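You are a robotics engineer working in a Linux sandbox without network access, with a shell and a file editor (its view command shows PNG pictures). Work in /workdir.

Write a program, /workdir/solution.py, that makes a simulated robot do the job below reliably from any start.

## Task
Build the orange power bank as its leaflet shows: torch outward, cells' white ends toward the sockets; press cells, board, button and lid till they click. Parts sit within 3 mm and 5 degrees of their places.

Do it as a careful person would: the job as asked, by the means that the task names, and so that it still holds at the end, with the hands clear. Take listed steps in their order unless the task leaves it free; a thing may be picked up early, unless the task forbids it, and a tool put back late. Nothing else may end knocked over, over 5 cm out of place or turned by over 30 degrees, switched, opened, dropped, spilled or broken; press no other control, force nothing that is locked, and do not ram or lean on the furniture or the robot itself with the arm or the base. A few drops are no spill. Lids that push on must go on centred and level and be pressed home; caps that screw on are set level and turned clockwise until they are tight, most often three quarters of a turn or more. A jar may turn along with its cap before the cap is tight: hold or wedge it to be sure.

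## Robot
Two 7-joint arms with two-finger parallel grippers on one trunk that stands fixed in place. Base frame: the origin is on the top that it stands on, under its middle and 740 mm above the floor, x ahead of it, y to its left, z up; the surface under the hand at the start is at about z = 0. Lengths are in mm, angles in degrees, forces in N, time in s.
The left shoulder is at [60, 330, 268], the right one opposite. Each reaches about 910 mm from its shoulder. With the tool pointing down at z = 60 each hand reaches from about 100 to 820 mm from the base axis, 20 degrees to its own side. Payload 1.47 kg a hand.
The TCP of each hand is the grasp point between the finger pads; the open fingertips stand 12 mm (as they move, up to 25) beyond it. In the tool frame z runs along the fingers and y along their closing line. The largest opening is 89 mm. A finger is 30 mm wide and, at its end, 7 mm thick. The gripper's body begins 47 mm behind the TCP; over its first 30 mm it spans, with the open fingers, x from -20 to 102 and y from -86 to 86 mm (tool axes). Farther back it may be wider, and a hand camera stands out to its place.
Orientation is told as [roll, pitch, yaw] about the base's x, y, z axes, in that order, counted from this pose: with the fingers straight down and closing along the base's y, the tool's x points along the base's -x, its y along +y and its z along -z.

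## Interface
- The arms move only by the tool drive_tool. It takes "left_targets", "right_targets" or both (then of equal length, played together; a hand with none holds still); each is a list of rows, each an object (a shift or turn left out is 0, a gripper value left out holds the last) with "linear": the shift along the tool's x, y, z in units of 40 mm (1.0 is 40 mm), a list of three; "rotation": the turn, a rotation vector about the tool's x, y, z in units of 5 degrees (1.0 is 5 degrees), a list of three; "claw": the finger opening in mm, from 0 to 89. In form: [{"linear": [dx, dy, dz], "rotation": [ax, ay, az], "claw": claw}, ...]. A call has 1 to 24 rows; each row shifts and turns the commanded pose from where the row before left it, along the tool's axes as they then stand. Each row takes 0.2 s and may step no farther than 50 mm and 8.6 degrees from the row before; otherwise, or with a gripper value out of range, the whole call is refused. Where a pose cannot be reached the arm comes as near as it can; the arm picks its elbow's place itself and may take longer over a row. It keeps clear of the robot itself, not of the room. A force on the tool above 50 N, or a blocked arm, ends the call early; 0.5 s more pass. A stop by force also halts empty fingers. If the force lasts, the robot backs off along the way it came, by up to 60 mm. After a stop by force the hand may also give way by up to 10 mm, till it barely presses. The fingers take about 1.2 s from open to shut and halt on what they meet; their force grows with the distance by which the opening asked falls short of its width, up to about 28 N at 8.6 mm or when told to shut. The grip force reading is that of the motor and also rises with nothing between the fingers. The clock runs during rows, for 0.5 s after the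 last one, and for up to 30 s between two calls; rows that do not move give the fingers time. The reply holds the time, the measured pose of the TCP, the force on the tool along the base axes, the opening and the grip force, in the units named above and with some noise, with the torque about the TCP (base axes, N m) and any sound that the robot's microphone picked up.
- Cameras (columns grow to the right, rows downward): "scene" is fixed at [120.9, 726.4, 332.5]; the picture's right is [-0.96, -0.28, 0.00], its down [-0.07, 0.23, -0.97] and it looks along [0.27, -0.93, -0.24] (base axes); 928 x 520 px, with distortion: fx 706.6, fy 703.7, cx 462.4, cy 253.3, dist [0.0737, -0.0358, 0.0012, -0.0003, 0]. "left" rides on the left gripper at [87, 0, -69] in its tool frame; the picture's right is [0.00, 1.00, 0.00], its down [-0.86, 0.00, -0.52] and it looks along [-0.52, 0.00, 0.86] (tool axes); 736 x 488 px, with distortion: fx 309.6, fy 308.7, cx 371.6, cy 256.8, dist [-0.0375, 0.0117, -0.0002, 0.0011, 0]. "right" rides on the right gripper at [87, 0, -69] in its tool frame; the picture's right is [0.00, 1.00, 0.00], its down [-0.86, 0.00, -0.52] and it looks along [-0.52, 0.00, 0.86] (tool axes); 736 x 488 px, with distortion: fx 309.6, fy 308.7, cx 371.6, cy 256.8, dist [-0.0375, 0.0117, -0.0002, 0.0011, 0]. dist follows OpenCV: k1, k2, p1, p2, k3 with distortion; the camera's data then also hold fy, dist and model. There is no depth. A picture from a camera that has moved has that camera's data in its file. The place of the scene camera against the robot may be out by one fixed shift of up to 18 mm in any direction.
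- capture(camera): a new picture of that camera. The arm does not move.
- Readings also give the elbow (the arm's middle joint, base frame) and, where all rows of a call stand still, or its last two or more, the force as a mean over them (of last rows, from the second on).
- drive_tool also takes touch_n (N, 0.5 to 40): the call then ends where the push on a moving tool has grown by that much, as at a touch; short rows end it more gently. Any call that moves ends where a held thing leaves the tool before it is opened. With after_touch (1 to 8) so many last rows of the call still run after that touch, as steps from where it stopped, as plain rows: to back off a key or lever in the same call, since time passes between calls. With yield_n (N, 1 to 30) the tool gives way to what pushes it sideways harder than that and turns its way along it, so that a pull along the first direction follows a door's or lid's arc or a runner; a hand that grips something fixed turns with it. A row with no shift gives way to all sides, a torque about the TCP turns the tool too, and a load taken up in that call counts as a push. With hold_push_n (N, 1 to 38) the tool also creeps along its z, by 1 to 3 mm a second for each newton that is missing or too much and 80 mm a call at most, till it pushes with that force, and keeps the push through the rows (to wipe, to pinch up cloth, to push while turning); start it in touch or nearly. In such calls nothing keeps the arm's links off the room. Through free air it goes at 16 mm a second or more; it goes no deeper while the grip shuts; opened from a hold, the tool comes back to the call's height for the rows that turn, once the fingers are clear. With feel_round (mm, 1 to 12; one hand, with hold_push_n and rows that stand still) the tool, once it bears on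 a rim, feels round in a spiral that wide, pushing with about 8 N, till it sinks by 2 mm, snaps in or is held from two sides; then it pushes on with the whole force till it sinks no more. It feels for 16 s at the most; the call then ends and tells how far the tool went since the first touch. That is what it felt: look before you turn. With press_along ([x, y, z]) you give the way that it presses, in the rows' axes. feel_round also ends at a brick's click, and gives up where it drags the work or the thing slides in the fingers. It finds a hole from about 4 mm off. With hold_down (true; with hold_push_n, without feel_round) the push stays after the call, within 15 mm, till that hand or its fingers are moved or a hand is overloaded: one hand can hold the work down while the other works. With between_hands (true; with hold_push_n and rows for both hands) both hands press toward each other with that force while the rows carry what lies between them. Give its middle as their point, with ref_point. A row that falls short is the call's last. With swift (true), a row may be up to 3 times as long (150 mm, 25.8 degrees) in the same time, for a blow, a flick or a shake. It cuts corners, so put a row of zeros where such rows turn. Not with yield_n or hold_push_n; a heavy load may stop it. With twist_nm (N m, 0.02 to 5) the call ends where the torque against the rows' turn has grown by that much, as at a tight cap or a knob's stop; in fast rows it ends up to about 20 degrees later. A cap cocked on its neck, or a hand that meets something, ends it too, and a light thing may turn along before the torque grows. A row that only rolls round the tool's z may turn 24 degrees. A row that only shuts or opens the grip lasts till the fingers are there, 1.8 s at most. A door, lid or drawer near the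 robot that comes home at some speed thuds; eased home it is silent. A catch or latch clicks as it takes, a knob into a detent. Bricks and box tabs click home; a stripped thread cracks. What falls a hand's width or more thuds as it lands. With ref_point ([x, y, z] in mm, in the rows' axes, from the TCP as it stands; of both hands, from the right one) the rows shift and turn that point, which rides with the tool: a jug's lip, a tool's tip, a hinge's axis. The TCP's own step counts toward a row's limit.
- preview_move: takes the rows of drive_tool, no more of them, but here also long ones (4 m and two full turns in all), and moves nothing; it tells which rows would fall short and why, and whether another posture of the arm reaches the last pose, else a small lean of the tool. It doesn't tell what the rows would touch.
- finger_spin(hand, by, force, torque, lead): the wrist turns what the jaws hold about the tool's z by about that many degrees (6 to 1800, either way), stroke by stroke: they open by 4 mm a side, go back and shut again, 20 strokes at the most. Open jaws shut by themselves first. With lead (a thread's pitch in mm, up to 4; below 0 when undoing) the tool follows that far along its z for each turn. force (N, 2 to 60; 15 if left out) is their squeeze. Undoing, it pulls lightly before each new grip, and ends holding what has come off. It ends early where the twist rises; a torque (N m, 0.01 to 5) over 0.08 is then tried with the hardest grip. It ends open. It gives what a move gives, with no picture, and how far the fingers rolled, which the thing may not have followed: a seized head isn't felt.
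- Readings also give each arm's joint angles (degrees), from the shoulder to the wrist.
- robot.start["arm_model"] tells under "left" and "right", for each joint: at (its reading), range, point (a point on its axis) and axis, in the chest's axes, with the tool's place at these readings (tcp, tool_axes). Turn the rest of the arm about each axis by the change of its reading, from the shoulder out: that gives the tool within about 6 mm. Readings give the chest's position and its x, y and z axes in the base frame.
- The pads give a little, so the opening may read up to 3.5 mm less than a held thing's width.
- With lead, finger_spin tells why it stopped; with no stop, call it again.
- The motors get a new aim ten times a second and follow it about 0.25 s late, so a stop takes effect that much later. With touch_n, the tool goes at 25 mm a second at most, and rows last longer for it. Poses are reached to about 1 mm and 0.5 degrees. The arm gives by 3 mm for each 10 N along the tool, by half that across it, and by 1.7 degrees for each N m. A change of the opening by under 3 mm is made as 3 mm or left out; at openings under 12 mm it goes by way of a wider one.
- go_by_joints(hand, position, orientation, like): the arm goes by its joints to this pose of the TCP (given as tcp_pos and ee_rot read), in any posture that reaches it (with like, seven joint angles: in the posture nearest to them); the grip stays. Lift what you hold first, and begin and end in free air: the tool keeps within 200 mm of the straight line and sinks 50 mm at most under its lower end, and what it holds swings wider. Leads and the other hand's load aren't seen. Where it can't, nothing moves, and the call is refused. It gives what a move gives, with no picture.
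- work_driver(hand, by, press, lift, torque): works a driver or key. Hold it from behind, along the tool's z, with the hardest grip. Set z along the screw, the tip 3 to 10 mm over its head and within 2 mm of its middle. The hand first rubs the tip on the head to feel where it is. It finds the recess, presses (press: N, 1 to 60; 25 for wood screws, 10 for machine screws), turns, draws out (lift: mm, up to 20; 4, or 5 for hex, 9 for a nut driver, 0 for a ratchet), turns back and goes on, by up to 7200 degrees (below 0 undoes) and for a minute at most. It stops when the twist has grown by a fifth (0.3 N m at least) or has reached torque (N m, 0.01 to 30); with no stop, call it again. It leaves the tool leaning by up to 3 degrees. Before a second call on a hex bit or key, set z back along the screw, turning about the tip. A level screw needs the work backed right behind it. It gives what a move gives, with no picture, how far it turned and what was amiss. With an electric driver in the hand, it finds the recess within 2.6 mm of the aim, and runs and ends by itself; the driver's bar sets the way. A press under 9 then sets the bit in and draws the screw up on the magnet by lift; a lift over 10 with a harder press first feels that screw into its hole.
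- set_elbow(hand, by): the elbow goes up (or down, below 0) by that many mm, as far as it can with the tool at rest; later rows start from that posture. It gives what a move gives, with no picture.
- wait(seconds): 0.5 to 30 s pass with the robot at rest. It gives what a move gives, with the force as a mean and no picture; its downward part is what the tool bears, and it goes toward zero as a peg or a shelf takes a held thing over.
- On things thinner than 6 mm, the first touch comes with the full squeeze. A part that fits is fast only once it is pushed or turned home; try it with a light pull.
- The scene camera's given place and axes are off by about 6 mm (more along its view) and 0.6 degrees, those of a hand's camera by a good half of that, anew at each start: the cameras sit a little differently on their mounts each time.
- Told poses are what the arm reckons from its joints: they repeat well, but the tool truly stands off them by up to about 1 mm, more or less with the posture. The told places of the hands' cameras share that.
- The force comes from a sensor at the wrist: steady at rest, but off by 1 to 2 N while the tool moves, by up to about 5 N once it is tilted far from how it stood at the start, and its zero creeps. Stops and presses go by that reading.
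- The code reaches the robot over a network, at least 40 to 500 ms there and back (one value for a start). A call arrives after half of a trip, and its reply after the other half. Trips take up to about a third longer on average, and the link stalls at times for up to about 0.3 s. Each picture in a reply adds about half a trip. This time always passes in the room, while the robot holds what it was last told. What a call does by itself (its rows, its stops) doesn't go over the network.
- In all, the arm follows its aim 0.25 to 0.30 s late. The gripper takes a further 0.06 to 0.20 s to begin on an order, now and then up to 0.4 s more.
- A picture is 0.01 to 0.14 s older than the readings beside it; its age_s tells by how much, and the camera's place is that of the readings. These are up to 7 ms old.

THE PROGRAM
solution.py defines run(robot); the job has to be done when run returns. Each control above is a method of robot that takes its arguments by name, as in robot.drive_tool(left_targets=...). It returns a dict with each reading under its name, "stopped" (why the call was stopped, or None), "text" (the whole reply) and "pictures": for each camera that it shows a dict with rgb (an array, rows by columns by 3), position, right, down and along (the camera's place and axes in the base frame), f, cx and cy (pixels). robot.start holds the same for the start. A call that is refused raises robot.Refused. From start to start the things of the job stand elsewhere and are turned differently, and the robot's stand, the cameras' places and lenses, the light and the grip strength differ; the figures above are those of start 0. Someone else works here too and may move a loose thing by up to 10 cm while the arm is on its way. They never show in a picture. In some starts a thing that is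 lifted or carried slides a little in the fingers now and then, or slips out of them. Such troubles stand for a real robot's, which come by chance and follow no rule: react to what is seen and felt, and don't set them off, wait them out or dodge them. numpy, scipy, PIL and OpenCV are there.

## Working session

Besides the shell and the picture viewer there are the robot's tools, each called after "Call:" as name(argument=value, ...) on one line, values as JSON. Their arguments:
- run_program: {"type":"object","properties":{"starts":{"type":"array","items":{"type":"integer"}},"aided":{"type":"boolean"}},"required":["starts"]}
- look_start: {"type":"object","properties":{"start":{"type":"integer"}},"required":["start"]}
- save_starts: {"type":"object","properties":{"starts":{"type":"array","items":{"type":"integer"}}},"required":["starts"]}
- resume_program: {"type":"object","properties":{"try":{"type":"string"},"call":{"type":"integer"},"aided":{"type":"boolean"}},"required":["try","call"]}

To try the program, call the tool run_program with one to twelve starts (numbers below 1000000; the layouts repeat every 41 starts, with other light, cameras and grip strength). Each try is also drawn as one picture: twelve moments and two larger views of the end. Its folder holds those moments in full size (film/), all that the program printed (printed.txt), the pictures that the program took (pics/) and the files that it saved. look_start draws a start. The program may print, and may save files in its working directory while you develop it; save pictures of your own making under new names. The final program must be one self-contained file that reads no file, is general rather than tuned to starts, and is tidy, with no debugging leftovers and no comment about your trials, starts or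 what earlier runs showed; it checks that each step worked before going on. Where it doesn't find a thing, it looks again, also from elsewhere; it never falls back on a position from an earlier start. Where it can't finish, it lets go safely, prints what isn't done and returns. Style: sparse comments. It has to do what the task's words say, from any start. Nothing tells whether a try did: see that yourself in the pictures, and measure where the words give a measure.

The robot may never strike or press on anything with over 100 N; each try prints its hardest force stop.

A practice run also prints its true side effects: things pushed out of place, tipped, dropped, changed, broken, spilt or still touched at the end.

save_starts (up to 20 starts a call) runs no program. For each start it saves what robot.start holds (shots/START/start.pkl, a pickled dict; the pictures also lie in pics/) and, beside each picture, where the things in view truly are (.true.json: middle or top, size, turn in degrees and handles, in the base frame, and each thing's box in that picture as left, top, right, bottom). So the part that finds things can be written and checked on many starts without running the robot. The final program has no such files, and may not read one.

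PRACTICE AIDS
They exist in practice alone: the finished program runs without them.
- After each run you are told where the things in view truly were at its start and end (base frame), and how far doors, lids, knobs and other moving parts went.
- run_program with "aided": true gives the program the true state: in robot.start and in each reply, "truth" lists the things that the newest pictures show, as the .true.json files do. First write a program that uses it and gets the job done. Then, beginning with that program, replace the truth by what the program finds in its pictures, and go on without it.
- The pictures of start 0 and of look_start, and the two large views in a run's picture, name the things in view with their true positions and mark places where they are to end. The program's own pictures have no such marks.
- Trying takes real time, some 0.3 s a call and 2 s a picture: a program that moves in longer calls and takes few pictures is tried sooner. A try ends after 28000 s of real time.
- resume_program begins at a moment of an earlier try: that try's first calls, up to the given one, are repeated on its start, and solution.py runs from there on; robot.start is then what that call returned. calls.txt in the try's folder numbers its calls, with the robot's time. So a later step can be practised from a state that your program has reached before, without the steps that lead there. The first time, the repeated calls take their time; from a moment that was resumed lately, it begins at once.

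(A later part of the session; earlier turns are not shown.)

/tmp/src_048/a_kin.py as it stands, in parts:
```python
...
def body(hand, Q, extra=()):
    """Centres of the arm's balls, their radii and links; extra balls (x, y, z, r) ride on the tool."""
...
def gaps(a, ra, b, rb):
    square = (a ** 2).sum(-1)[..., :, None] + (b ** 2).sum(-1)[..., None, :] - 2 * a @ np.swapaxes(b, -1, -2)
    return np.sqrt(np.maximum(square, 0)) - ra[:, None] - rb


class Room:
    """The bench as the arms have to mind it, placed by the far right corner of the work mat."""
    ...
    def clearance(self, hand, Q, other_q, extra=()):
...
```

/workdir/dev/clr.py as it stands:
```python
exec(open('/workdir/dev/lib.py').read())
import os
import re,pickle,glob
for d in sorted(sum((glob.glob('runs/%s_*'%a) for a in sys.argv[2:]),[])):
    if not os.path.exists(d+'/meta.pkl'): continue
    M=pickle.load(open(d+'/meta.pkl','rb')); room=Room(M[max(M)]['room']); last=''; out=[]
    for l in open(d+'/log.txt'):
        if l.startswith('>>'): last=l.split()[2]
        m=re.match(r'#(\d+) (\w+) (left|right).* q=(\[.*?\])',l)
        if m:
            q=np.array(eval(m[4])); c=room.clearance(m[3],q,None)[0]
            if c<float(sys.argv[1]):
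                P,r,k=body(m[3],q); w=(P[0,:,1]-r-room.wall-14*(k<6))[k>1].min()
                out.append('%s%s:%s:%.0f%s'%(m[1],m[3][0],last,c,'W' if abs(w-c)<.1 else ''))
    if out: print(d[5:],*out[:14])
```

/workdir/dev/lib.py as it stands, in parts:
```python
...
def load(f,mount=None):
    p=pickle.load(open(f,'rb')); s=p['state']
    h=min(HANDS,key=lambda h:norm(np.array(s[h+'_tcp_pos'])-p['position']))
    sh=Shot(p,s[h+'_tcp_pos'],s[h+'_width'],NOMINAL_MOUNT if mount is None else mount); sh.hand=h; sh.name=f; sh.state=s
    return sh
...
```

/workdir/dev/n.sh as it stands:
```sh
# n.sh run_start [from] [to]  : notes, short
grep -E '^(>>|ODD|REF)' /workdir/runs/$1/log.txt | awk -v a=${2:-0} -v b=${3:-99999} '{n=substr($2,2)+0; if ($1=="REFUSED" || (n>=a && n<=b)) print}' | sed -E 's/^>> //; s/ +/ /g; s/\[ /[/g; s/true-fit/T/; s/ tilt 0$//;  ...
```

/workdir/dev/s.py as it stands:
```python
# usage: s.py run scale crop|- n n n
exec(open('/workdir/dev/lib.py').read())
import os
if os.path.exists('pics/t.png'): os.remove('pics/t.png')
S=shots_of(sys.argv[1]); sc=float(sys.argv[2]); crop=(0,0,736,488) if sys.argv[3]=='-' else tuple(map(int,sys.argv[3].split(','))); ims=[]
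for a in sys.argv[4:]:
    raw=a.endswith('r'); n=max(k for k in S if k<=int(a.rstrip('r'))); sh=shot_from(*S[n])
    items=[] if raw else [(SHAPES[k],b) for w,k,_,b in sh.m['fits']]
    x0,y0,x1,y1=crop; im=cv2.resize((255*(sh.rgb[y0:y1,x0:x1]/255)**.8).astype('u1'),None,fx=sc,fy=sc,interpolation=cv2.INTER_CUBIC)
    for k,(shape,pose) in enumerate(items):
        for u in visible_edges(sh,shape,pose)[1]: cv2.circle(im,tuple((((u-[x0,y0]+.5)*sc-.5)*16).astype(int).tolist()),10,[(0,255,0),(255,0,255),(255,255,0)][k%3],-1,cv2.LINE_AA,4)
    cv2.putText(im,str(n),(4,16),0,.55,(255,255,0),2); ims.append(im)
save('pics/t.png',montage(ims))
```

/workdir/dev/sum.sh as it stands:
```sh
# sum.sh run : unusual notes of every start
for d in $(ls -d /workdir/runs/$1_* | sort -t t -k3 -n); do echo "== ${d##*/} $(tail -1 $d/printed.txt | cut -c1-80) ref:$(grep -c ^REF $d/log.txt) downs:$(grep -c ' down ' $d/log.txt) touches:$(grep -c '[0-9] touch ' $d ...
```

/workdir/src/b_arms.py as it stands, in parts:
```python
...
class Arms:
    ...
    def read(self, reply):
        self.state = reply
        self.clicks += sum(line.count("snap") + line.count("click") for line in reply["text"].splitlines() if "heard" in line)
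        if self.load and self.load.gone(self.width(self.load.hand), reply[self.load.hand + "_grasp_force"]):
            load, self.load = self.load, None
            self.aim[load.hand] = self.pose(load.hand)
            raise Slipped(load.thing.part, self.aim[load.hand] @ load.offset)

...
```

```bash
cd /workdir; H=30 sh dev/sum.sh 050 | grep -v -E "would fall short|relay none|tool went since" | cut -c1-130 | uniq -c -f1 | cut -c5-; python3 dev/clr.py 0 050; grep -l leant runs/050*/log.txt
```

```text
  1 == 050_start3 TROUBLE the board cannot be brought to its place ref:5 downs:7 touches:4
  1 #195 SLIDE cell [ 1.75 -0.46 1.19 0. ] w 17.8
  1 #203 slid cell
  1 #244 SLIDE cell [ 0.48 -0.85 2.05 0. ] w 17.8
  1 #249 slid cell
  1 #287 again the fingers did not close on the cell
  1 ODD #337 go_by_joints right ['stopped (right hand): the held thing left the tool; the commanded pose is now the measured one']
  1 #337 again the cell slipped out of the fingers
  1 #448 slid cell
  1 #488 DROP board pick [ 296. -540. 78.] ([320.0, -550.0, 12.0], 23)
  1 #488 again the board slipped out of the fingers
  4 #509 again the board cannot be brought to its place
  1 == 050_start6 DONE ref:1 downs:15 touches:7
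  1 #336 DROP board way 0.24 [ 294. -230. 85.] ([304.0, -210.0, 6.0], 5)
  1 #336 again the board slipped out of the fingers
  1 #355 plan relay left cost 65 price 20 [ 303.87 -210.74] lift 0.0
  1 #460 DROP button pick [ 336. -376. 70.] ([401.0, -367.0, 6.0], 90)
  1 #460 again the button slipped out of the fingers
  1 #482 plan relay right cost 119 price 0 [ 400.71 -367.62] lift 0.0
  1 #503 again the button lies the other way round
  1 #503 plan relay right cost 107 price 9 [ 399.5 -367.81] lift 0.0
  1 #534 plan relay up right cost 303 price 187 [ 225. -168.] lift 0.0
  1 ODD #541 drive_tool right ['the right wrist leant on something, up to 43 N', 'stopped in row 3 (right hand): the arm was blocked; 
  1 ODD #656 drive_tool left ['stopped in row 3 (left hand): the held thing left the tool; the commanded pose is now the measured one'
  1 ODD #657 drive_tool left ['stopped in row 3 (left hand): the held thing left the tool; the commanded pose is now the measured one'
  1 #692 DROP lid pick [441. 65. 67.] ([441.0, 65.0, 7.0], 0)
  1 #692 again the lid slipped out of the fingers
  1 #745 slid lid
  1 == 050_start7 DONE ref:3 downs:14 touches:7
  1 #47 SLIDE torch plate [-1.51 -1.36 -0.83 0. ] w 2.4
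  1 #329 DROP board pick [ 328. -259. 76.] ([324.0, -257.0, 17.0], 0)
  1 #329 again the board slipped out of the fingers
  1 #412 DROP button way 0.35 [ 308. -265. 91.] ([303.0, -269.0, 10.0], 0)
  1 #412 again the button slipped out of the fingers
  1 #575 DROP lid pick [440. -85. 54.] ([455.0, -88.0, 7.0], 0)
  1 #575 again the lid slipped out of the fingers
  1 == 050_start9 TROUBLE the pad cannot be brought to its place ref:2 downs:25 touches:6
  1 #262 slid cell
  1 #350 DROP board pick [ 258. -244. 76.] ([263.0, -264.0, 11.0], 34)
  1 #350 again the board slipped out of the fingers
  1 ODD #446 drive_tool left ['heard: thud']
  1 #446 DROP button way 0.43 [ 115. -144. 123.] ([40.0, -209.0, 6.0], 90)
  1 #446 again the button slipped out of the fingers
  1 #465 plan relay left cost 122 price 18 [ 38.1 -209.74] lift 0.0
  1 #497 plan relay up left cost 267 price 187 [200. -71.] lift 0.0
  1 #644 DROP lid way 1.00 [ 145. -117. 80.] ([146.0, -115.0, 25.0], 15)
  1 #644 again the lid slipped out of the fingers
  1 #662 stock 5 0 {}
  1 #676 stock 9 0 {}
  1 #676 plan relay left cost 37 price 18 [ 144.2 -116.6] lift 0.0
  1 #705 again the lid has lain on the pads
  1 #841 slid lid
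  1 #886 again the lid does not go into its place
  1 #929 again the pad is not where it was
  2 #964 again the pad cannot be brought to its place
  1 #1045 again the fingers have no room beside the pad
  2 #1045 again the pad cannot be brought to its place
  2 #1119 again the left hand cannot come down there
  1 #1137 again the pad is not where it was
  1 == 050_start44 DONE ref:11 downs:20 touches:7
  1 ODD #152 go_by_joints right ['stopped (right hand): the held thing left the tool; the commanded pose is now the measured one']
  1 #152 again the socket plate slipped out of the fingers
  1 #173 plan relay right cost 130 price 14 [ 214.3 -542.31] lift 0.0
  1 ODD #198 go_by_joints right ['stopped (right hand): the held thing left the tool; the commanded pose is now the measured one']
  1 #198 again the socket plate slipped out of the fingers
  2 #218 again the socket plate cannot be brought to its place
  1 #250 plan relay right cost 419 price 132 [ 405.49 -438.71] lift 0.0
  1 #272 again the fingers met something on their way to the socket plate
  1 #292 again the socket plate cannot be brought to its place
  1 #308 plan relay right cost 344 price 126 [ 405.48 -438.6 ] lift 0.0
  1 #333 again the fingers did not close on the socket plate
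  1 #351 plan relay right cost 157 price 0 [ 404.78 -440.85] lift 0.0
  1 ODD #379 go_by_joints right ['stopped (right hand): the held thing left the tool; the commanded pose is now the measured one']
  1 #379 again the socket plate slipped out of the fingers
  1 #403 plan relay right cost 181 price 30 [ 332.17 -328.24] lift 0.0
  1 == 050_start50 DONE ref:1 downs:14 touches:7
  1 #361 DROP board way 0.56 [ 79. -86. 90.] ([83.0, -86.0, 15.0], 5)
  1 #361 again the board slipped out of the fingers
  1 #379 plan relay left cost 141 price 20 [ 83.15 -86.32] lift 0.0
  1 #469 DROP button way 1.00 [ 78. -84. 85.] ([87.0, -89.0, 22.0], 0)
  1 #469 again the button slipped out of the fingers
  1 #585 DROP lid way 0.49 [ 262. -137. 76.] ([261.0, -143.0, 18.0], 29)
  1 #585 again the lid slipped out of the fingers
  1 #603 stock 5 0 {}
  1 #617 stock 9 0 {}
  1 #617 plan relay left cost 56 price 24 [ 258.6 -139.86] lift 0.0
  1 #647 again the lid has lain on the pads
  1 #664 stock 5 0 {}
  1 #678 stock 9 0 {}
runs/050_start6/log.txt
```

```bash
cd /workdir && grep -E '^#(53[5-9]|54[0-4]) ' runs/050_start6/log.txt | sed -E 's/ M=\[[^]]*\]//; s/ g=[0-9.]*//' | cut -c1-330; grep -E "^   find shell|stock" runs/050_start50/log.txt | tail -14; W=170 sh dev/n.sh 050_start9 700 1140 | grep -v -E "would fall|relay none|REFUSED| way " | uniq | head -60
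```

```text
#535 drive_tool right {} t=800.2 p=[230.5, -174.7, 69.6] r=[0.1, -0.1, -48.8] F=[-0.6, 0.3, -0.7] w=24.1 q=[122.3, 43.3, -100.6, 154.0, -122.7, -53.1, 23.6]
#536 go_by_joints right {} t=802.0 p=[232.4, -115.8, 119.3] r=[-0.9, 16.2, -33.6] F=[-0.7, 0.2, -0.7] w=24.1 q=[108.4, 36.2, -89.3, 138.7, -127.2, -68.1, 16.1] dq=1.4 like=[108.3, 37.6, -89.8, 139.1, -126.1, -69.1, 14.8]
#537 go_by_joints right {} t=803.8 p=[234.3, -166.9, 73.3] r=[-8.3, 33.7, -43.7] F=[-0.9, -0.3, -0.6] w=24.1 q=[66.8, 38.8, -60.6, 138.0, -126.5, -72.2, 3.1] dq=2.2 like=[68.6, 41.0, -62.8, 138.2, -125.0, -74.0, 1.4]
#538 go_by_joints right {} t=805.5 p=[236.2, -181.3, 69.4] r=[0.1, 57.1, -48.8] F=[-0.7, -0.5, -0.5] w=24.1 q=[26.8, 43.5, -33.7, 137.0, -125.0, -77.7, -10.9] dq=2.1 like=[28.9, 44.4, -35.8, 137.4, -123.9, -78.9, -12.0]
#539 preview_move right {} ['every row is in reach']
#540 preview_move right {} ['every row is in reach']
#541 drive_tool right {} t=807.5 p=[240.2, -248.3, 69.2] r=[-0.1, 57.0, -48.9] F=[-0.7, -0.4, -0.5] w=24.1 q=[18.8, 46.5, -37.9, 134.0, -133.1, -79.8, -16.1] ['the right wrist leant on something, up to 43 N', 'stopped in row 3 (right hand): the arm was blocked; the commanded pose is now the measured one']
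#542 wait None {'seconds': 0.5}
#543 capture None {'camera': 'right'}
#544 drive_tool right {} t=810.4 p=[236.6, -180.2, 69.2] r=[-0.2, 57.0, -48.9] F=[-0.7, -0.3, -0.3] w=24.1 q=[25.8, 43.0, -32.4, 136.8, -125.5, -76.9, -10.0]
   find shell 0.65 0.78 [ 142.27 -118.52    0.03]
>> #487 stock 5 1 {}
   find shell 0.40 0.30 [ 64.87 -77.26  -0.  ]
   find shell 0.30 0.07 [  77.05 -125.57   -0.01]
>> #603 stock 5 0 {}
   find shell 0.32 0.40 [ 74.23 -82.2   -0.05]
   find shell 0.25 0.00 [ 125.51 -370.62    0.  ]
>> #617 stock 9 0 {}
   find shell 0.39 0.38 [ 64.61 -77.5   -0.01]
   find shell 0.25 0.00 [ 148.63 -349.29   -0.  ]
>> #664 stock 5 0 {}
   find shell 0.32 0.44 [ 74.6  -82.31  -0.05]
   find shell 0.26 0.01 [ 126.17 -371.21    0.  ]
>> #678 stock 9 0 {}
#702 down lid [-0.41 -0.37 0.92 -0.37 -0.3 0.14] -4 
#705 again the lid has lain on the pads
#722 padcheck pad [-0.03 0.15 0.08 0 0 0.01] 0.89 
#722 padcheck pad [0.39 -1.02 0.07 0 0 0.21] 0.89 
#722 stock 5 1 {}
#722 plan lid left cost 42 price 0 [274.32 -95.55] lift 0.0
#737 sight lid [-0.44 0.09 -0.79 0.21 -0.24 -0.22] 0.94 | T [0.3 -0.2 0.9] 0
#740 shut lid [-0.41 0.11 -0.83 -0.09 0.04 0.07] (46.4, 27.0, ([0.2, -0.1, -0.5])) 
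#757 load lid [-0.04 -0.01 -0.3 0 0.02 0.03] 1.0 | T [0.3 -0.4 1.3] 0
#757 shell [-0.51 -0.24 -0.05 0.03 0 -0.08] 0.94 | T [0.4 -0.2 0 ] 0
#759 down lid [0.18 0.25 -9.53 0 -0.3 -0.09] -1.5 
#773 load lid [-0.04 -0.01 -0.3 0 0.01 0.02] 0.99 | T [-0.2 0.1 1.2] 0
#773 shell [-0.11 0.31 0.31 0.03 0 0.04] 0.93 | T [0.4 0.1 -0.3] 0
#777 down lid [0.38 -0.11 -9.01 0 -0.2 -0.05] -1.5 
#791 load lid [-0.04 -0.01 -0.29 0 -0.02 0.01] 0.99 | T [0.3 -0.6 0.5] 0
#791 shell [-0.51 0.21 -0.07 0.02 -0.02 0.05] 0.93 | T [0 -0.5 -0.2] 0
#793 down lid [0.41 -0.32 -8.99 0 -0.2 0.1 ] -1.5 
#807 load lid [-0.04 0 -0.29 0 -0.01 0.01] 1.0 | T [-0.1 0.4 0 ] 0
#807 shell [0.11 0.12 -0.25 0.04 -0.04 0.02] 0.94 | T [0.2 -0.4 0 ] 0
#809 down lid [0.22 0.39 -11.34 -0.1 -0.6 0.12] -1.5 
#823 load lid [-0.03 0 -0.29 0 -0.01 0 ] 0.99 | T [-0.2 -0.6 -0.2] 0 tilt 1
#823 shell [-0.04 -0.14 -0.04 0.02 -0.02 -0.05] 0.96 | T [0.1 -0.5 0.1] 0
#827 down lid [0.13 0.2 -6.88 0.1 0.1 0.17] -1.5 
#841 load lid [0.22 -0.01 0.56 0 -0.63 0.07] 0.94 | T [-0.1 -0.5 -0.5] 0 tilt 3
#841 slid lid
#841 shell [-0.54 1.33 -0.04 0.04 -0.03 0.18] 0.91 | T [0.2 -1.1 0.1] -0
#847 down lid [0.18 0.36 -7.38 0 -0.13 0.18] -1.5 
#861 load lid [0.02 0 0.22 0 -0.19 0 ] 0.94 | T [0.4 -0.7 0.3] 0 tilt 3
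#861 shell [-0.18 -0.89 0.18 0.04 0 -0.15] 0.82 | T [0.6 -0.8 -0.1] 0
#867 down lid [0.7 0.83 -10.89 -0.2 0.37 0.03] -1.5 
#881 load lid [-0.02 0 0.2 0 0 0 ] 0.94 | T [0 -0.4 -0.5] 0 tilt 3
#881 shell [0.16 0.18 0.28 0.05 0.01 0.01] 0.84 | T [0.9 -0.7 -0.4] 0
#885 down lid [0.09 -0.06 -12.12 -0.2 -0.13 0.04] -1.5 
#886 again the lid does not go into its place
#892 down lid [0.51 0.66 0.37 -0.1 -0.13 0.04] -4 
#913 padcheck pad [-0.21 -0.25 0.08 0 0 -0.26] 0.89 
#913 padcheck pad [6.07 2.99 0.04 0 0 -0.81] 0.36 
#913 stock 5 1 {}
#913 plan pad left cost 86 price 0 [171.45 -283.72] lift 0.0
#929 sight pad [-3.95 0.15 0.87 -4.89 1.27 -0.17] 0.28 | T [22.3 144.3 3.6] 74
#929 again the pad is not where it was
#964 padcheck pad [0.17 -0.11 0.09 0 0 -0.26] 0.93 
#964 stock 9 1 {}
#964 plan pad none
#964 again the pad cannot be brought to its place
#995 padcheck pad [0.06 -0.08 0.08 0 0 -0.29] 0.92 
#995 stock 9 1 {}
#995 plan pad none
#995 again the pad cannot be brought to its place
#1026 padcheck pad [0.22 0.03 0.1 0 0 -0.29] 0.93 
#1026 stock 9 1 {}
#1026 plan pad left cost 281 price 74 [175.56 -291.38] lift 0.0
#1045 sight pad [2.69 0.38 -2.59 5.19 -7.75 -0.74] 0.68 | T [17.7 151.2 20.4] -111
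#1045 again the fingers have no room beside the pad
#1045 plan pad none
#1045 again the pad cannot be brought to its place
#1081 padcheck pad [0.2 -0.17 0.07 0 0 -0.28] 0.93 
#1081 stock 9 1 {}
#1081 plan pad none
#1081 again the pad cannot be brought to its place
```

```bash
cd /workdir && python3 - <<'E'
exec(open('/workdir/dev/lib.py').read())
q=np.array([18.8, 46.5, -37.9, 134.0, -133.1, -79.8, -16.1]); R=Room((455,-420))
P,r,k=body('right',q); P=P[0]
print(R.clearance('right',q,None))
G=gaps(P[k>4],r[k>4],P[k<3],r[k<3]); i,j=np.unravel_index(G.argmin(),G.shape); print(G.min(),P[k>4][i],r[k>4][i],k[k>4][i],P[k<3][j],r[k<3][j])
print('low',[(int(l),round(float((P[k==l][:,2]-r[k==l]).min()))) for l in range(3,8)], P[k==6],P[k==5])
M=pickle.load(open('runs/050_start9/meta.pkl','rb'))
for n in sorted(M):
    if n in (639,)or 700<n<930 and M[n]['opening']<5 or n in(757,881): print(n,[(t['name'][-6:],t['centre'],t['yaw'],t['tilt']) for t in M[n]['truth'] if any(w in t['name'] for w in('foam pad','bank shell','button','power board')) and 'rest' not in t['name']])
E
python3 dev/s.py 050_start9 1 - 709r 712r 749r 897r 900r 903r
```

```text
[7.54]
103.80470425517115 [ 245.78 -326.96  110.36] 22.0 7 [  60.  -330.   110.5] 60.0
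low [(3, 357), (4, 256), (5, 92), (6, 95), (7, 73)] [[ 420.15 -426.65  133.08]
 [ 403.72 -437.06  137.74]
 [ 387.29 -447.46  142.4 ]
 [ 381.13 -429.91  159.85]
 [ 380.45 -418.39  183.13]
 [ 379.76 -406.87  206.41]
 [ 365.92 -391.09  192.82]
 [ 353.   -376.37  180.15]
 [ 340.08 -361.65  167.47]
 [ 327.16 -346.92  154.79]] [[ 382.   -379.24  275.89]
 [ 397.88 -380.32  250.85]
 [ 413.77 -381.39  225.81]
 [ 429.65 -382.47  200.77]
 [ 436.46 -392.47  172.44]
 [ 437.35 -403.84  150.19]
 [ 438.23 -415.21  127.94]]
709 [(' shell', [145.0, -117.0, 6.0], 153.0, 0), ('am pad', [192.0, -141.0, 23.0], 153.0, 0), ('am pad', [128.0, -107.0, 23.0], 153.0, 0), (' board', [82.0, -85.0, 14.0], 154.0, 0), ('button', [89.0, -88.0, 21.0], -168.0, 0)]
712 [(' shell', [145.0, -117.0, 6.0], 153.0, 0), ('am pad', [192.0, -141.0, 23.0], 153.0, 0), ('am pad', [128.0, -107.0, 23.0], 153.0, 0), (' board', [82.0, -85.0, 14.0], 154.0, 0), ('button', [89.0, -88.0, 21.0], -168.0, 0)]
715 [(' shell', [145.0, -117.0, 6.0], 153.0, 0), ('am pad', [192.0, -141.0, 23.0], 153.0, 0), ('am pad', [128.0, -107.0, 23.0], 153.0, 0), (' board', [82.0, -85.0, 14.0], 154.0, 0), ('button', [89.0, -88.0, 21.0], -168.0, 0)]
719 [(' shell', [145.0, -117.0, 6.0], 153.0, 0), ('am pad', [192.0, -141.0, 23.0], 153.0, 0), ('am pad', [128.0, -107.0, 23.0], 153.0, 0), (' board', [82.0, -85.0, 14.0], 154.0, 0), ('button', [89.0, -88.0, 21.0], -168.0, 0)]
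722 [(' shell', [145.0, -117.0, 6.0], 153.0, 0), ('am pad', [192.0, -141.0, 23.0], 153.0, 0), ('am pad', [128.0, -107.0, 23.0], 153.0, 0), (' board', [82.0, -85.0, 14.0], 154.0, 0), ('button', [89.0, -88.0, 21.0], -168.0, 0)]
757 [(' shell', [145.0, -117.0, 6.0], 153.0, 0), ('am pad', [192.0, -141.0, 23.0], 153.0, 0), ('am pad', [128.0, -107.0, 23.0], 153.0, 0), (' board', [82.0, -85.0, 14.0], 154.0, 0), ('button', [89.0, -88.0, 21.0], -168.0, 0)]
881 [(' shell', [146.0, -119.0, 6.0], 153.0, 0), ('am pad', [193.0, -143.0, 23.0], 153.0, 0), ('am pad', [129.0, -96.0, 23.0], 155.0, 14), (' board', [82.0, -87.0, 14.0], 154.0, 0), ('button', [90.0, -90.0, 21.0], -168.0, 0)]
900 [(' shell', [146.0, -119.0, 6.0], 153.0, 0), ('am pad', [193.0, -143.0, 23.0], 153.0, 0), ('am pad', [129.0, -96.0, 23.0], 155.0, 14), (' board', [82.0, -87.0, 14.0], 154.0, 0), ('button', [90.0, -90.0, 21.0], -168.0, 0)]
903 [(' shell', [146.0, -119.0, 6.0], 153.0, 0), ('am pad', [193.0, -143.0, 23.0], 153.0, 0), ('am pad', [129.0, -96.0, 23.0], 155.0, 14), (' board', [82.0, -87.0, 14.0], 154.0, 0), ('button', [90.0, -90.0, 21.0], -168.0, 0)]
906 [(' shell', [146.0, -119.0, 6.0], 153.0, 0), ('am pad', [193.0, -143.0, 23.0], 153.0, 0), ('am pad', [129.0, -96.0, 23.0], 155.0, 14), (' board', [82.0, -87.0, 14.0], 154.0, 0), ('button', [90.0, -90.0, 21.0], -168.0, 0)]
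910 [(' shell', [146.0, -119.0, 6.0], 153.0, 0), ('am pad', [193.0, -143.0, 23.0], 153.0, 0), ('am pad', [129.0, -96.0, 23.0], 155.0, 14), (' board', [82.0, -87.0, 14.0], 154.0, 0), ('button', [90.0, -90.0, 21.0], -168.0, 0)]
913 [(' shell', [146.0, -119.0, 6.0], 153.0, 0), ('am pad', [193.0, -143.0, 23.0], 153.0, 0), ('am pad', [129.0, -96.0, 23.0], 155.0, 14), (' board', [82.0, -87.0, 14.0], 154.0, 0), ('button', [90.0, -90.0, 21.0], -168.0, 0)]
```

View /workdir/pics/t.png

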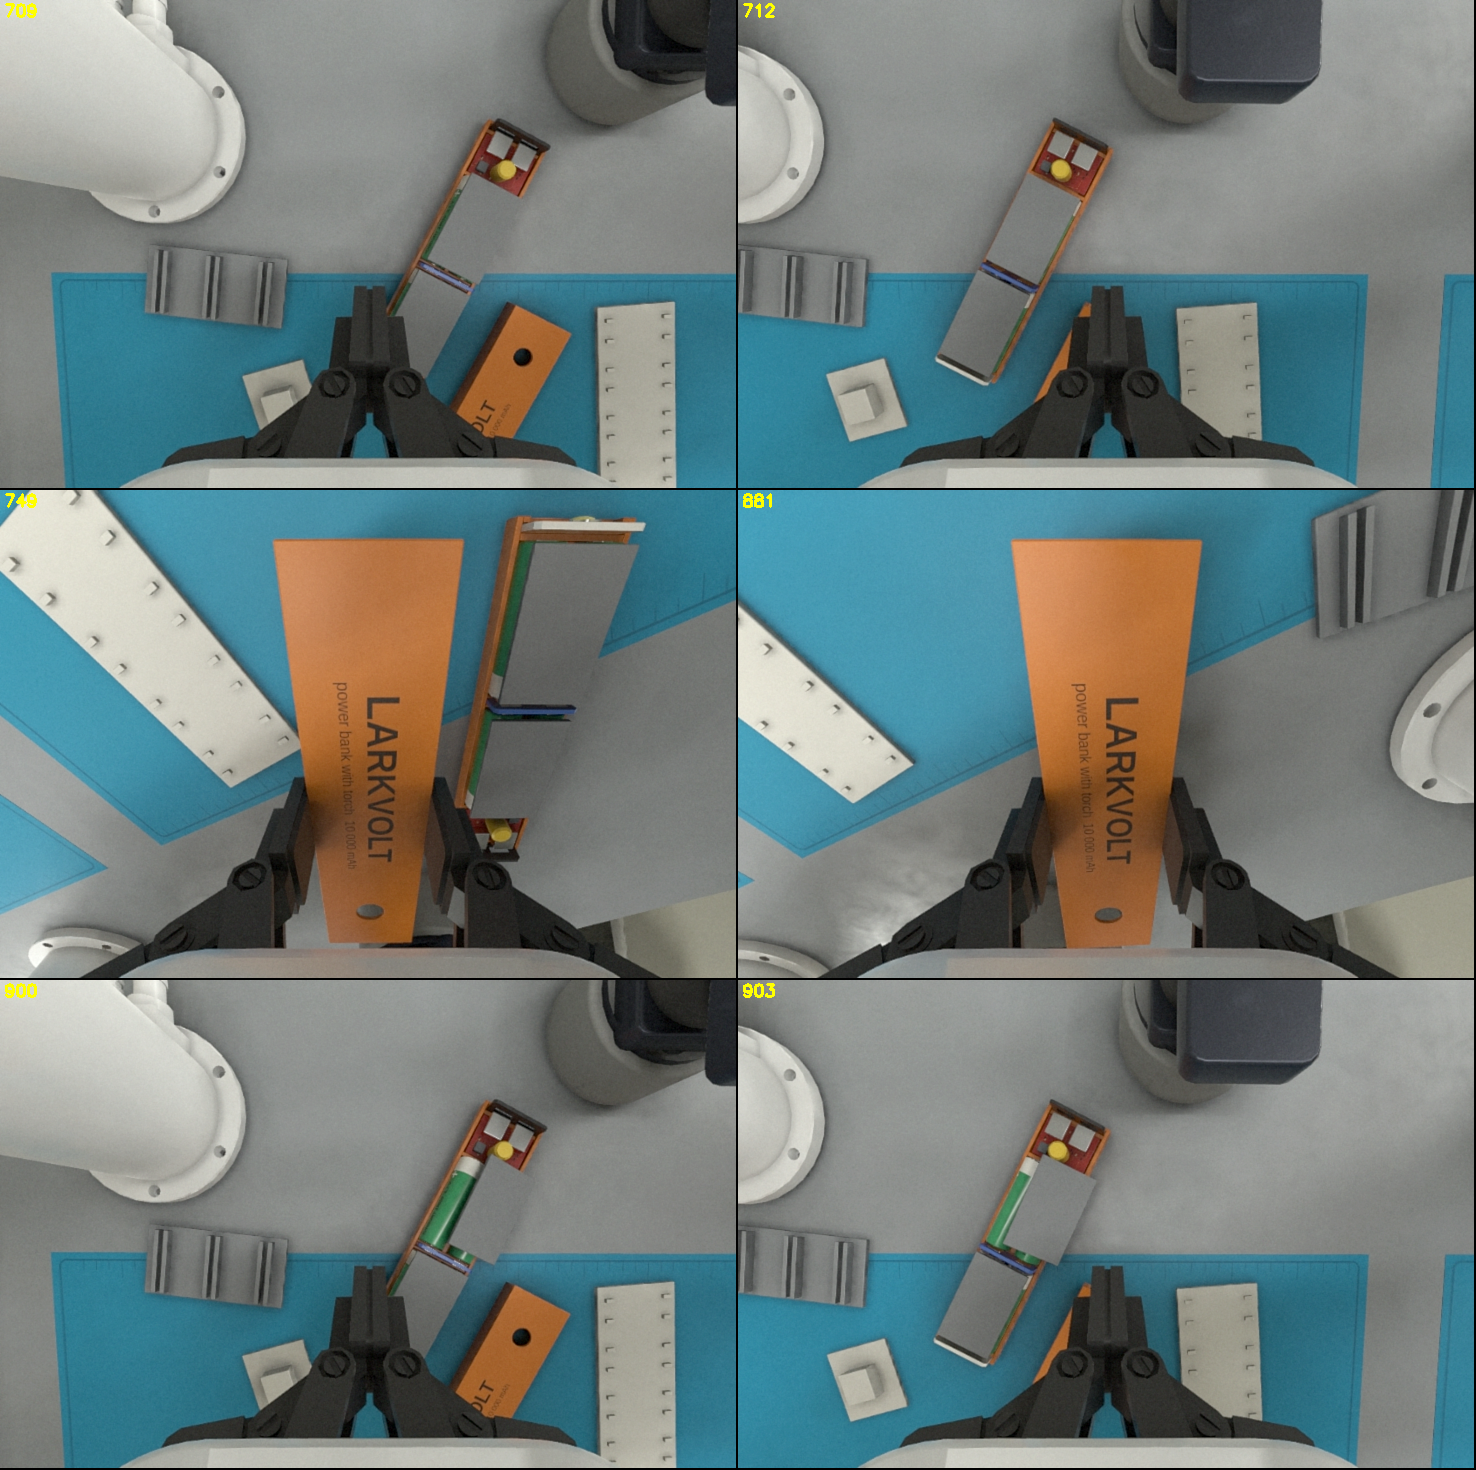

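```bash
cd /workdir; ls; wc src/*; cat src/a_kin.py
```

```text
__pycache__
dev
mk.sh
pics
runs
shots
solution.py
src
start0
   367   2257  15099 src/a_kin.py
   129    640   5913 src/b_arms.py
   279   1938  14388 src/c_see.py
   239   2207  14330 src/d_parts.py
   296   2309  18102 src/e_find.py
   719   4373  39411 src/f_job.py
  2029  13724 107243 total
import collections
import contextlib
import copy
import functools
import heapq
import itertools

import cv2
import numpy as np
from scipy import ndimage
from scipy.spatial.transform import Rotation

HANDS = ("left", "right")
UP = np.array([0.0, 0.0, 1.0])
TOOL_DOWN = np.diag([-1.0, 1.0, -1.0])


class Trouble(Exception):
    """A step did not work out."""


class Barred(Trouble):
    """The arm cannot get there in the way that was planned."""


class Missing(Trouble):
    """Things are not where they were last seen."""


class Stuck(Trouble):
    """The part does not go in as it is held."""


class Slipped(Trouble):
    """What the hand held has left it."""

    def __init__(self, part, pose):
        super().__init__("the %s slipped out of the fingers" % part)
        self.part, self.pose = part, pose


# ---------------------------------------------------------------- geometry

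def turn_about(axis, degrees):
    a = np.radians(degrees)
    i, j = (axis + 1) % 3, (axis + 2) % 3
    out = np.zeros(np.shape(a) + (3, 3))
    out[..., axis, axis] = 1
    out[..., i, i] = out[..., j, j] = np.cos(a)
    out[..., j, i] = np.sin(a)
    out[..., i, j] = -np.sin(a)
    return out


def frame(pos=(0, 0, 0), rot=None):
    out = np.eye(4)
    out[:3, 3] = pos
    if rot is not None:
        out[:3, :3] = rot
    return out


def flat(x, y, z=0.0, yaw=0.0):
    return frame((x, y, z), turn_about(2, yaw))


def down(x, y, z, yaw=0.0):
    return frame((x, y, z), turn_about(2, yaw) @ TOOL_DOWN)


def twist(v):
    return frame(v[:3], Rotation.from_rotvec(v[3:], degrees=True).as_matrix())


def untwist(T):
    return np.r_[T[:3, 3], Rotation.from_matrix(T[:3, :3]).as_rotvec(degrees=True)]


def inv(T):
    return frame(-T[:3, :3].T @ T[:3, 3], T[:3, :3].T)


def apply(T, points):
    return np.asarray(points, float) @ T[:3, :3].T + T[:3, 3]


def raised(T, dz):
    return frame((0, 0, dz)) @ T


def yaw_of(T):
    return np.degrees(np.arctan2(T[1, 0], T[0, 0]))


def tilt_of(T):
    return np.degrees(np.arccos(np.clip(T[2, 2], -1, 1)))


def wrap(degrees, period=360.0):
    return (degrees + period / 2) % period - period / 2


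def norm(v):
    return np.linalg.norm(v, axis=-1)


def unit(v):
    return v / (norm(v)[..., None] + 1e-12)


# ---------------------------------------------------------------- arm model

LIMITS = np.array([[-175, 175], [-116, 118], [-175, 175], [-3, 181], [-175, 175], [-95, 178], [-175, 175]], float)
SHOULDER = {"left": np.array([60.0, 330, 268]), "right": np.array([60.0, -330, 268])}
SIGNS = {"left": np.array([-1.0, 1, -1, 1, -1, 1, -1]), "right": np.ones(7)}
UPPER, FORE, WRIST = np.array([52.5, 0, 293]), np.array([-77.5, 0, 342.5]), np.array([-76, 0, 246.8])
FLANGE = np.diag([-1.0, -1.0, 1.0])
JOINT_WEIGHT = np.array([1.0, 1.0, 0.7, 0.7, 0.5, 0.5, 0.25])
PARKED = {"left": np.array([-25.0, -15, 0, 115, 0, 80, -100]), "right": np.array([85.0, 14, -90, 48, 0, 100, -90])}

# Capsules (link, end, end, radius) of the right arm; the left one is its mirror image.
CAPSULES = [
    (0, (0, 0, -240), (0, 0, -130), 60), (0, (0, 0, -100), (0, 0, -90), 54), (1, (0, 0, -60), (0, 0, -5), 46), (1, (0, -5, 0), (0, 80, 0), 47),
    (2, (0, 82, 0), (0, 82, 110), 46), (2, (0, 60, 112), (0, 0, 112), 47), (2, (0, 0, 140), (0, 0, 170), 44),
    (3, (0, 0, 190), (30, 15, 260), 42), (3, (52, 15, 293), (52, -85, 293), 45),
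    (4, (0, -85, 0), (-77, -85, 70), 43), (4, (-77, -60, 70), (-77, 0, 70), 42), (4, (-77, 0, 100), (-77, 0, 170), 40),
    (5, (0, 0, -150), (0, -55, -80), 36), (5, (0, -62, -50), (0, -62, 0), 36),
    (6, (0, -40, 0), (0, 0, 0), 38), (6, (-25, 0, 5), (-76, 0, -5), 41), (6, (-76, 0, 20), (-76, 0, 90), 40),
    (7, (0, -22, -125), (0, -22, -85), 35), (7, (0, 22, -125), (0, 22, -85), 35), (7, (0, -48, -75), (0, 48, -75), 22),
    (7, (87, 0, -72), (87, 0, -72), 21), (7, (40, 0, -112), (70, 0, -88), 10), (7, (-42, 0, -115), (-42, 0, -115), 24)]


def _balls():
    rows = []
    for link, a, b, radius in CAPSULES:
        count = 1 + int(np.ceil(norm(np.subtract(b, a)) / 32))
        rows += [(link, *p, radius) for p in np.linspace(a, b, count)]
    return np.array(rows)


BALLS = _balls()


def forward(hand, q):
    """Each link's rotation and origin; the last are the tool's."""
    a = np.asarray(q, float) * SIGNS[hand]
    rots = [np.broadcast_to(np.eye(3), a.shape[:-1] + (3, 3))]
    for i in range(7):
        rots.append(rots[-1] @ turn_about(1 if i % 2 else 2, a[..., i]))
    rots[7] = rots[7] @ FLANGE
    shoulder = np.broadcast_to(SHOULDER[hand], a.shape[:-1] + (3,))
    elbow = shoulder + rots[3] @ UPPER
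    wrist = elbow + rots[4] @ FORE
    return rots, [shoulder] * 4 + [elbow, wrist, wrist, wrist + rots[6] @ WRIST]


def tool_at(hand, q):
    rots, origins = forward(hand, q)
    return frame(origins[7], rots[7])


def postures(hand, T, step=2.0):
    """All joint sets that give the tool pose T, sampled along the last joint."""
    a7 = np.arange(-172, 172.1, step)
    R6 = T[:3, :3] @ FLANGE @ turn_about(2, -a7)
    reach = T[:3, 3] - R6 @ WRIST - SHOULDER[hand]
    c = (norm(reach) ** 2 - UPPER @ UPPER - FORE @ FORE) / (2 * norm(UPPER) * norm(FORE))
    ok = np.abs(c) < 1
    a7, R6, n = a7[ok], R6[ok], unit(reach[ok])
    a4 = np.degrees(np.arccos(c[ok]) + np.arctan2(UPPER[0], UPPER[2]) - np.arctan2(FORE[0], FORE[2]))
    bend = turn_about(1, a4)
    v = unit(UPPER + bend @ FORE)
    y = np.broadcast_to([0, 1.0, 0], v.shape)
    w = np.cross(v, y)
    k = (R6[:, :, 1] * n).sum(1)
    e1 = R6[:, :, 1] - k[:, None] * n
    cos = -(bend[:, :, 2] * v).sum(1) * k / ((bend[:, :, 2] * w).sum(1) * (norm(e1) + 1e-9))
    e1 = unit(e1)
    found = []
    for side in (1, -1):
        swivel = cos[:, None] * e1 + side * np.sqrt(np.clip(1 - cos ** 2, 0, 1))[:, None] * np.cross(n, e1)
        R3 = np.stack([n, np.cross(swivel, n), swivel], 2) @ np.stack([v, y, w], 1)
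        M = np.swapaxes(R3 @ bend, 1, 2) @ R6
        a5, a6 = np.degrees([np.arctan2(-M[:, 0, 1], M[:, 1, 1]), np.arctan2(-M[:, 2, 0], M[:, 2, 2])])
        for s in (1, -1):
            a1, a2, a3 = np.degrees([np.arctan2(s * R3[:, 1, 2], s * R3[:, 0, 2]), s * np.arccos(np.clip(R3[:, 2, 2], -1, 1)),
                                     np.arctan2(s * R3[:, 2, 1], -s * R3[:, 2, 0])])
            found.append(np.stack([a1, a2, a3, a4, a5, a6, a7], 1)[np.abs(cos) < 1] * SIGNS[hand])
    Q = np.vstack(found)
    return Q[((Q > LIMITS[:, 0] + 2) & (Q < LIMITS[:, 1] - 2)).all(1)]


def follow(hand, Q, T):
    """Joint sets after the least joint motion from Q to the tool pose T, and whether each got there."""
    Q = np.array(Q, float, ndmin=2)
    for _ in range(12):
        rots, origins = forward(hand, Q)
        miss = np.c_[T[:3, 3] - origins[7],
                     200 * Rotation.from_matrix(T[:3, :3] @ np.swapaxes(rots[7], 1, 2)).as_rotvec()]
        if norm(miss).max() < 0.05:
            break
        axes = np.stack([rots[i + 1][:, :, 1 if i % 2 else 2] * SIGNS[hand][i] for i in range(7)], 1)
        levers = origins[7][:, None] - np.stack(origins[1:], 1)
        J = np.concatenate([np.cross(axes, levers), 200 * axes], 2)
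        stride = miss * np.minimum(1, 50 / (norm(miss) + 1e-9))[:, None]
        Q += np.degrees(J @ np.linalg.solve(np.swapaxes(J, 1, 2) @ J + 25 * np.eye(6), stride[..., None]))[..., 0]
    return Q, (norm(miss) < 1) & ((Q > LIMITS[:, 0] + 1.5) & (Q < LIMITS[:, 1] - 1.5)).all(1)


def body(hand, Q, extra=()):
    """Centres of the arm's balls, their radii and links; extra balls (x, y, z, r) ride on the tool."""
    rots, origins = forward(hand, np.array(Q, float, ndmin=2))
    balls = BALLS * [1, 1, 1 if hand == "right" else -1, 1, 1]
    if len(extra):
        balls = np.vstack([balls, np.c_[np.full(len(extra), 7), extra]])
    links = balls[:, 0].astype(int)
    centres = np.concatenate([origins[i][:, None] + balls[links == i, 1:4] @ np.swapaxes(rots[i], 1, 2)
                              for i in range(8)], 1)
    return centres, balls[:, 4], links


def finger_balls(opening):
    half = opening / 2
    balls = ((0, half + 22, -55, 20), (0, half + 10, -25, 17), (0, half + 4, -2, 12), (-9, half + 2, 17, 7), (9, half + 2, 17, 7))
    return [(x, s * y, z, r) for s in (-1, 1) for x, y, z, r in balls]


def gaps(a, ra, b, rb):
    square = (a ** 2).sum(-1)[..., :, None] + (b ** 2).sum(-1)[..., None, :] - 2 * a @ np.swapaxes(b, -1, -2)
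    return np.sqrt(np.maximum(square, 0)) - ra[:, None] - rb


class Room:
    """The bench as the arms have to mind it, placed by the far right corner of the work mat."""

    MAST = np.array([(0, 0, z, 20 + z / 60) for z in range(120, 900, 30)] + [(0, 0, 25, 52), (0, 0, 62, 42), (0, 0, 900, 100)]
                    + [(x, y, 97, 15) for x in range(-100, 60, 26) for y in (-13, 13)], float)

    def __init__(self, corner):
        self.front, self.mat_right = corner
        self.wall = self.mat_right - 73
        self.left = self.mat_right + 690

    def clearance(self, hand, Q, other_q, extra=()):
        P, radii, links = body(hand, Q, extra)
        x, y, z = P[..., 0], P[..., 1], P[..., 2]
        leaflet = np.maximum(0.87 * (self.front + 14 - x) + 0.49 * z, z - 268)
        neighbours = np.maximum(self.left - y, z - 70)
        room = np.minimum.reduce([y - self.wall, leaflet, self.front + 230 - x, neighbours]) - radii - 14 * (links < 6)
        arm = (links > 1) & (np.arange(len(links)) < len(BALLS))
        worst = np.minimum(room[:, links > 1].min(1), (z - radii - 12 * (links < 7))[:, arm].min(1) - 10)
        other = HANDS[hand == "left"]
        fixed, fixed_radii = self.MAST[:, :3], self.MAST[:, 3]
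        if other_q is not None:
            O, other_radii, _ = body(other, other_q, finger_balls(89))
            fixed, fixed_radii = np.vstack([fixed, O[0]]), np.r_[fixed_radii, other_radii]
        moving = links > 1
        radii = radii + 7 * (links < 7) * moving
        worst = np.minimum(worst, gaps(P[:, moving], radii[moving], fixed, fixed_radii).min((1, 2)) - 2)
        near, far = links < 3, links > 4
        worst = np.minimum(worst, gaps(P[:, far], radii[far], P[:, near], radii[near]).min((1, 2)) - 3)
        near, far = (links == 3) | (links == 4), links == 7
        return np.minimum(worst, gaps(P[:, far], radii[far], P[:, near], radii[near]).min((1, 2)) + 7)


def strain(Q):
    """How awkward postures are: near limits, near singular, wrist turned over or elbow low."""
    edge = np.minimum(Q - LIMITS[:, 0], LIMITS[:, 1] - Q)
    return (2 * np.clip(14 - edge, 0, None).sum(-1) + 2 * np.clip(30 - np.abs(Q[..., 5]), 0, None)
            + 2 * np.clip(45 - Q[..., 3], 0, None) + 0.25 * np.abs(Q[..., 4]) + 0.05 * np.abs(Q[..., 2])
            + 0.5 * np.clip(np.abs(Q[..., 1]) - 60, 0, None))


def choose_posture(room, hand, poses, other_q, extra=(), near=None, step=2.0):
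    """Best (cost, joint sets) for a chain of poses, the later ones reached by straight rows."""
    Q = postures(hand, poses[0], step)
    if not len(Q):
        return np.inf, None
    chain, cost, alive = [], np.zeros(len(Q)), np.ones(len(Q), bool)
    if near is not None:
        cost += 0.12 * norm((Q - near) * JOINT_WEIGHT)
    for T in poses:
        if chain:
            Q, alive = follow(hand, Q, T)
        gap = room.clearance(hand, Q, other_q, extra)
        cost = cost + (strain(Q) + 0.06 * np.clip(45 - gap, 0, None) ** 2) / len(poses)
        alive &= (gap > 5) & (Q[:, 3] > 39)
        if not alive.any():
            return np.inf, None
        chain, cost, Q = [c[alive] for c in chain + [Q]], cost[alive], Q[alive]
    best = np.argmin(cost)
    return cost[best], [c[best] for c in chain]


def lowest(hand, Q, extra):
    centres, radii, links = body(hand, Q, extra)
    return (centres[..., 2] - radii)[:, links == 7].min(1)


def find_way(room, hand, start, goal, other_q, extra, rng, barred=()):
    """Joint sets from start to goal, with clear joint-straight stretches between them."""
    ends = np.array([start, goal])
    end_gap = room.clearance(hand, ends, other_q, extra)
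    floor = min(34, lowest(hand, ends, extra).min() - 3)

    def price(i, j):
        a, b = nodes[i], nodes[j]
        if any(norm(a - p) < 3 and norm(b - q) < 3 for p, q in barred):
            return np.inf
        Q = np.linspace(a, b, 3 + int(norm((b - a) * JOINT_WEIGHT) / 2))
        if lowest(hand, Q, extra).min() < floor:
            return np.inf
        away = norm((Q[:, None] - ends) * JOINT_WEIGHT)
        need = np.minimum(16, (end_gap - 2 + 0.25 * away).min(1))
        if (room.clearance(hand, Q, other_q, extra) < need).any():
            return np.inf
        return length[i, j] + 150 * max(0, forward(hand, Q)[0][7][:, 2, 2].max() + 0.9)

    nodes = list(ends)
    for spread in (0, 25, 45, 70, 100):
        if spread:
            for q in ends:
                for dz in (0.5 * spread, 2 * spread, 4 * spread):
                    lifted, ok = follow(hand, q, raised(tool_at(hand, q), dz))
                    nodes += list(lifted[ok])
            mix = rng.uniform(0, 1, (1500, 7)) * 0.4 + rng.uniform(-0.1, 0.7, (1500, 1))
            Q = np.clip(start + mix * (goal - start) + rng.normal(0, spread * 0.5, (1500, 7)), LIMITS[:, 0] + 4, LIMITS[:, 1] - 4)
            rots, origins = forward(hand, Q)
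            ok = (origins[7][:, 2] > 100) & (origins[7][:, 2] < 750) & (origins[7][:, 0] > -420)
            Q = Q[ok][np.argsort(rots[7][ok, 2, 2] + rng.uniform(0, spread / 100, ok.sum()))][:300]
            nodes += list(Q[room.clearance(hand, Q, other_q, extra) > 25][:70])
        N = np.array(nodes)
        length = norm((N[:, None] - N) * JOINT_WEIGHT) + 12
        done, heap, checks = {}, [(0.0, 0.0, 0, None, True)], 0
        while heap and 1 not in done and checks < 1500:
            _, cost, i, parent, checked = heapq.heappop(heap)
            if i in done:
                continue
            if not checked:
                checks += 1
                cost += price(parent, i) - length[parent, i]
                if np.isfinite(cost):
                    heapq.heappush(heap, (cost + 1.5 * length[i, 1] * (i != 1), cost, i, parent, True))
                continue
            done[i] = parent
            for j in range(len(N)):
                if j not in done:
                    total = cost + length[i, j]
                    heapq.heappush(heap, (total + 1.5 * length[j, 1] * (j != 1), total, j, i, False))
        if 1 in done:
            way, i = [], 1
            while i is not None:
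                way.append(N[i])
                i = done[i]
            return way[::-1]
    return None


def in_stretches(hand, a, b):
    """Splits a joint-straight move until the tool keeps near a straight line, and tilts little, in each piece."""
    rots, origins = forward(hand, np.linspace(a, b, 13))
    path, axes = origins[7], rots[7][:, :, 2]
    stray = norm(path - np.linspace(path[0], path[-1], 13)).max()
    if stray < 120 and path[:, 2].min() > min(path[0, 2], path[-1, 2]) - 25 and (axes @ axes[0]).min() > 0.8:
        return [b]
    return in_stretches(hand, a, (a + b) / 2) + in_stretches(hand, (a + b) / 2, b)
```

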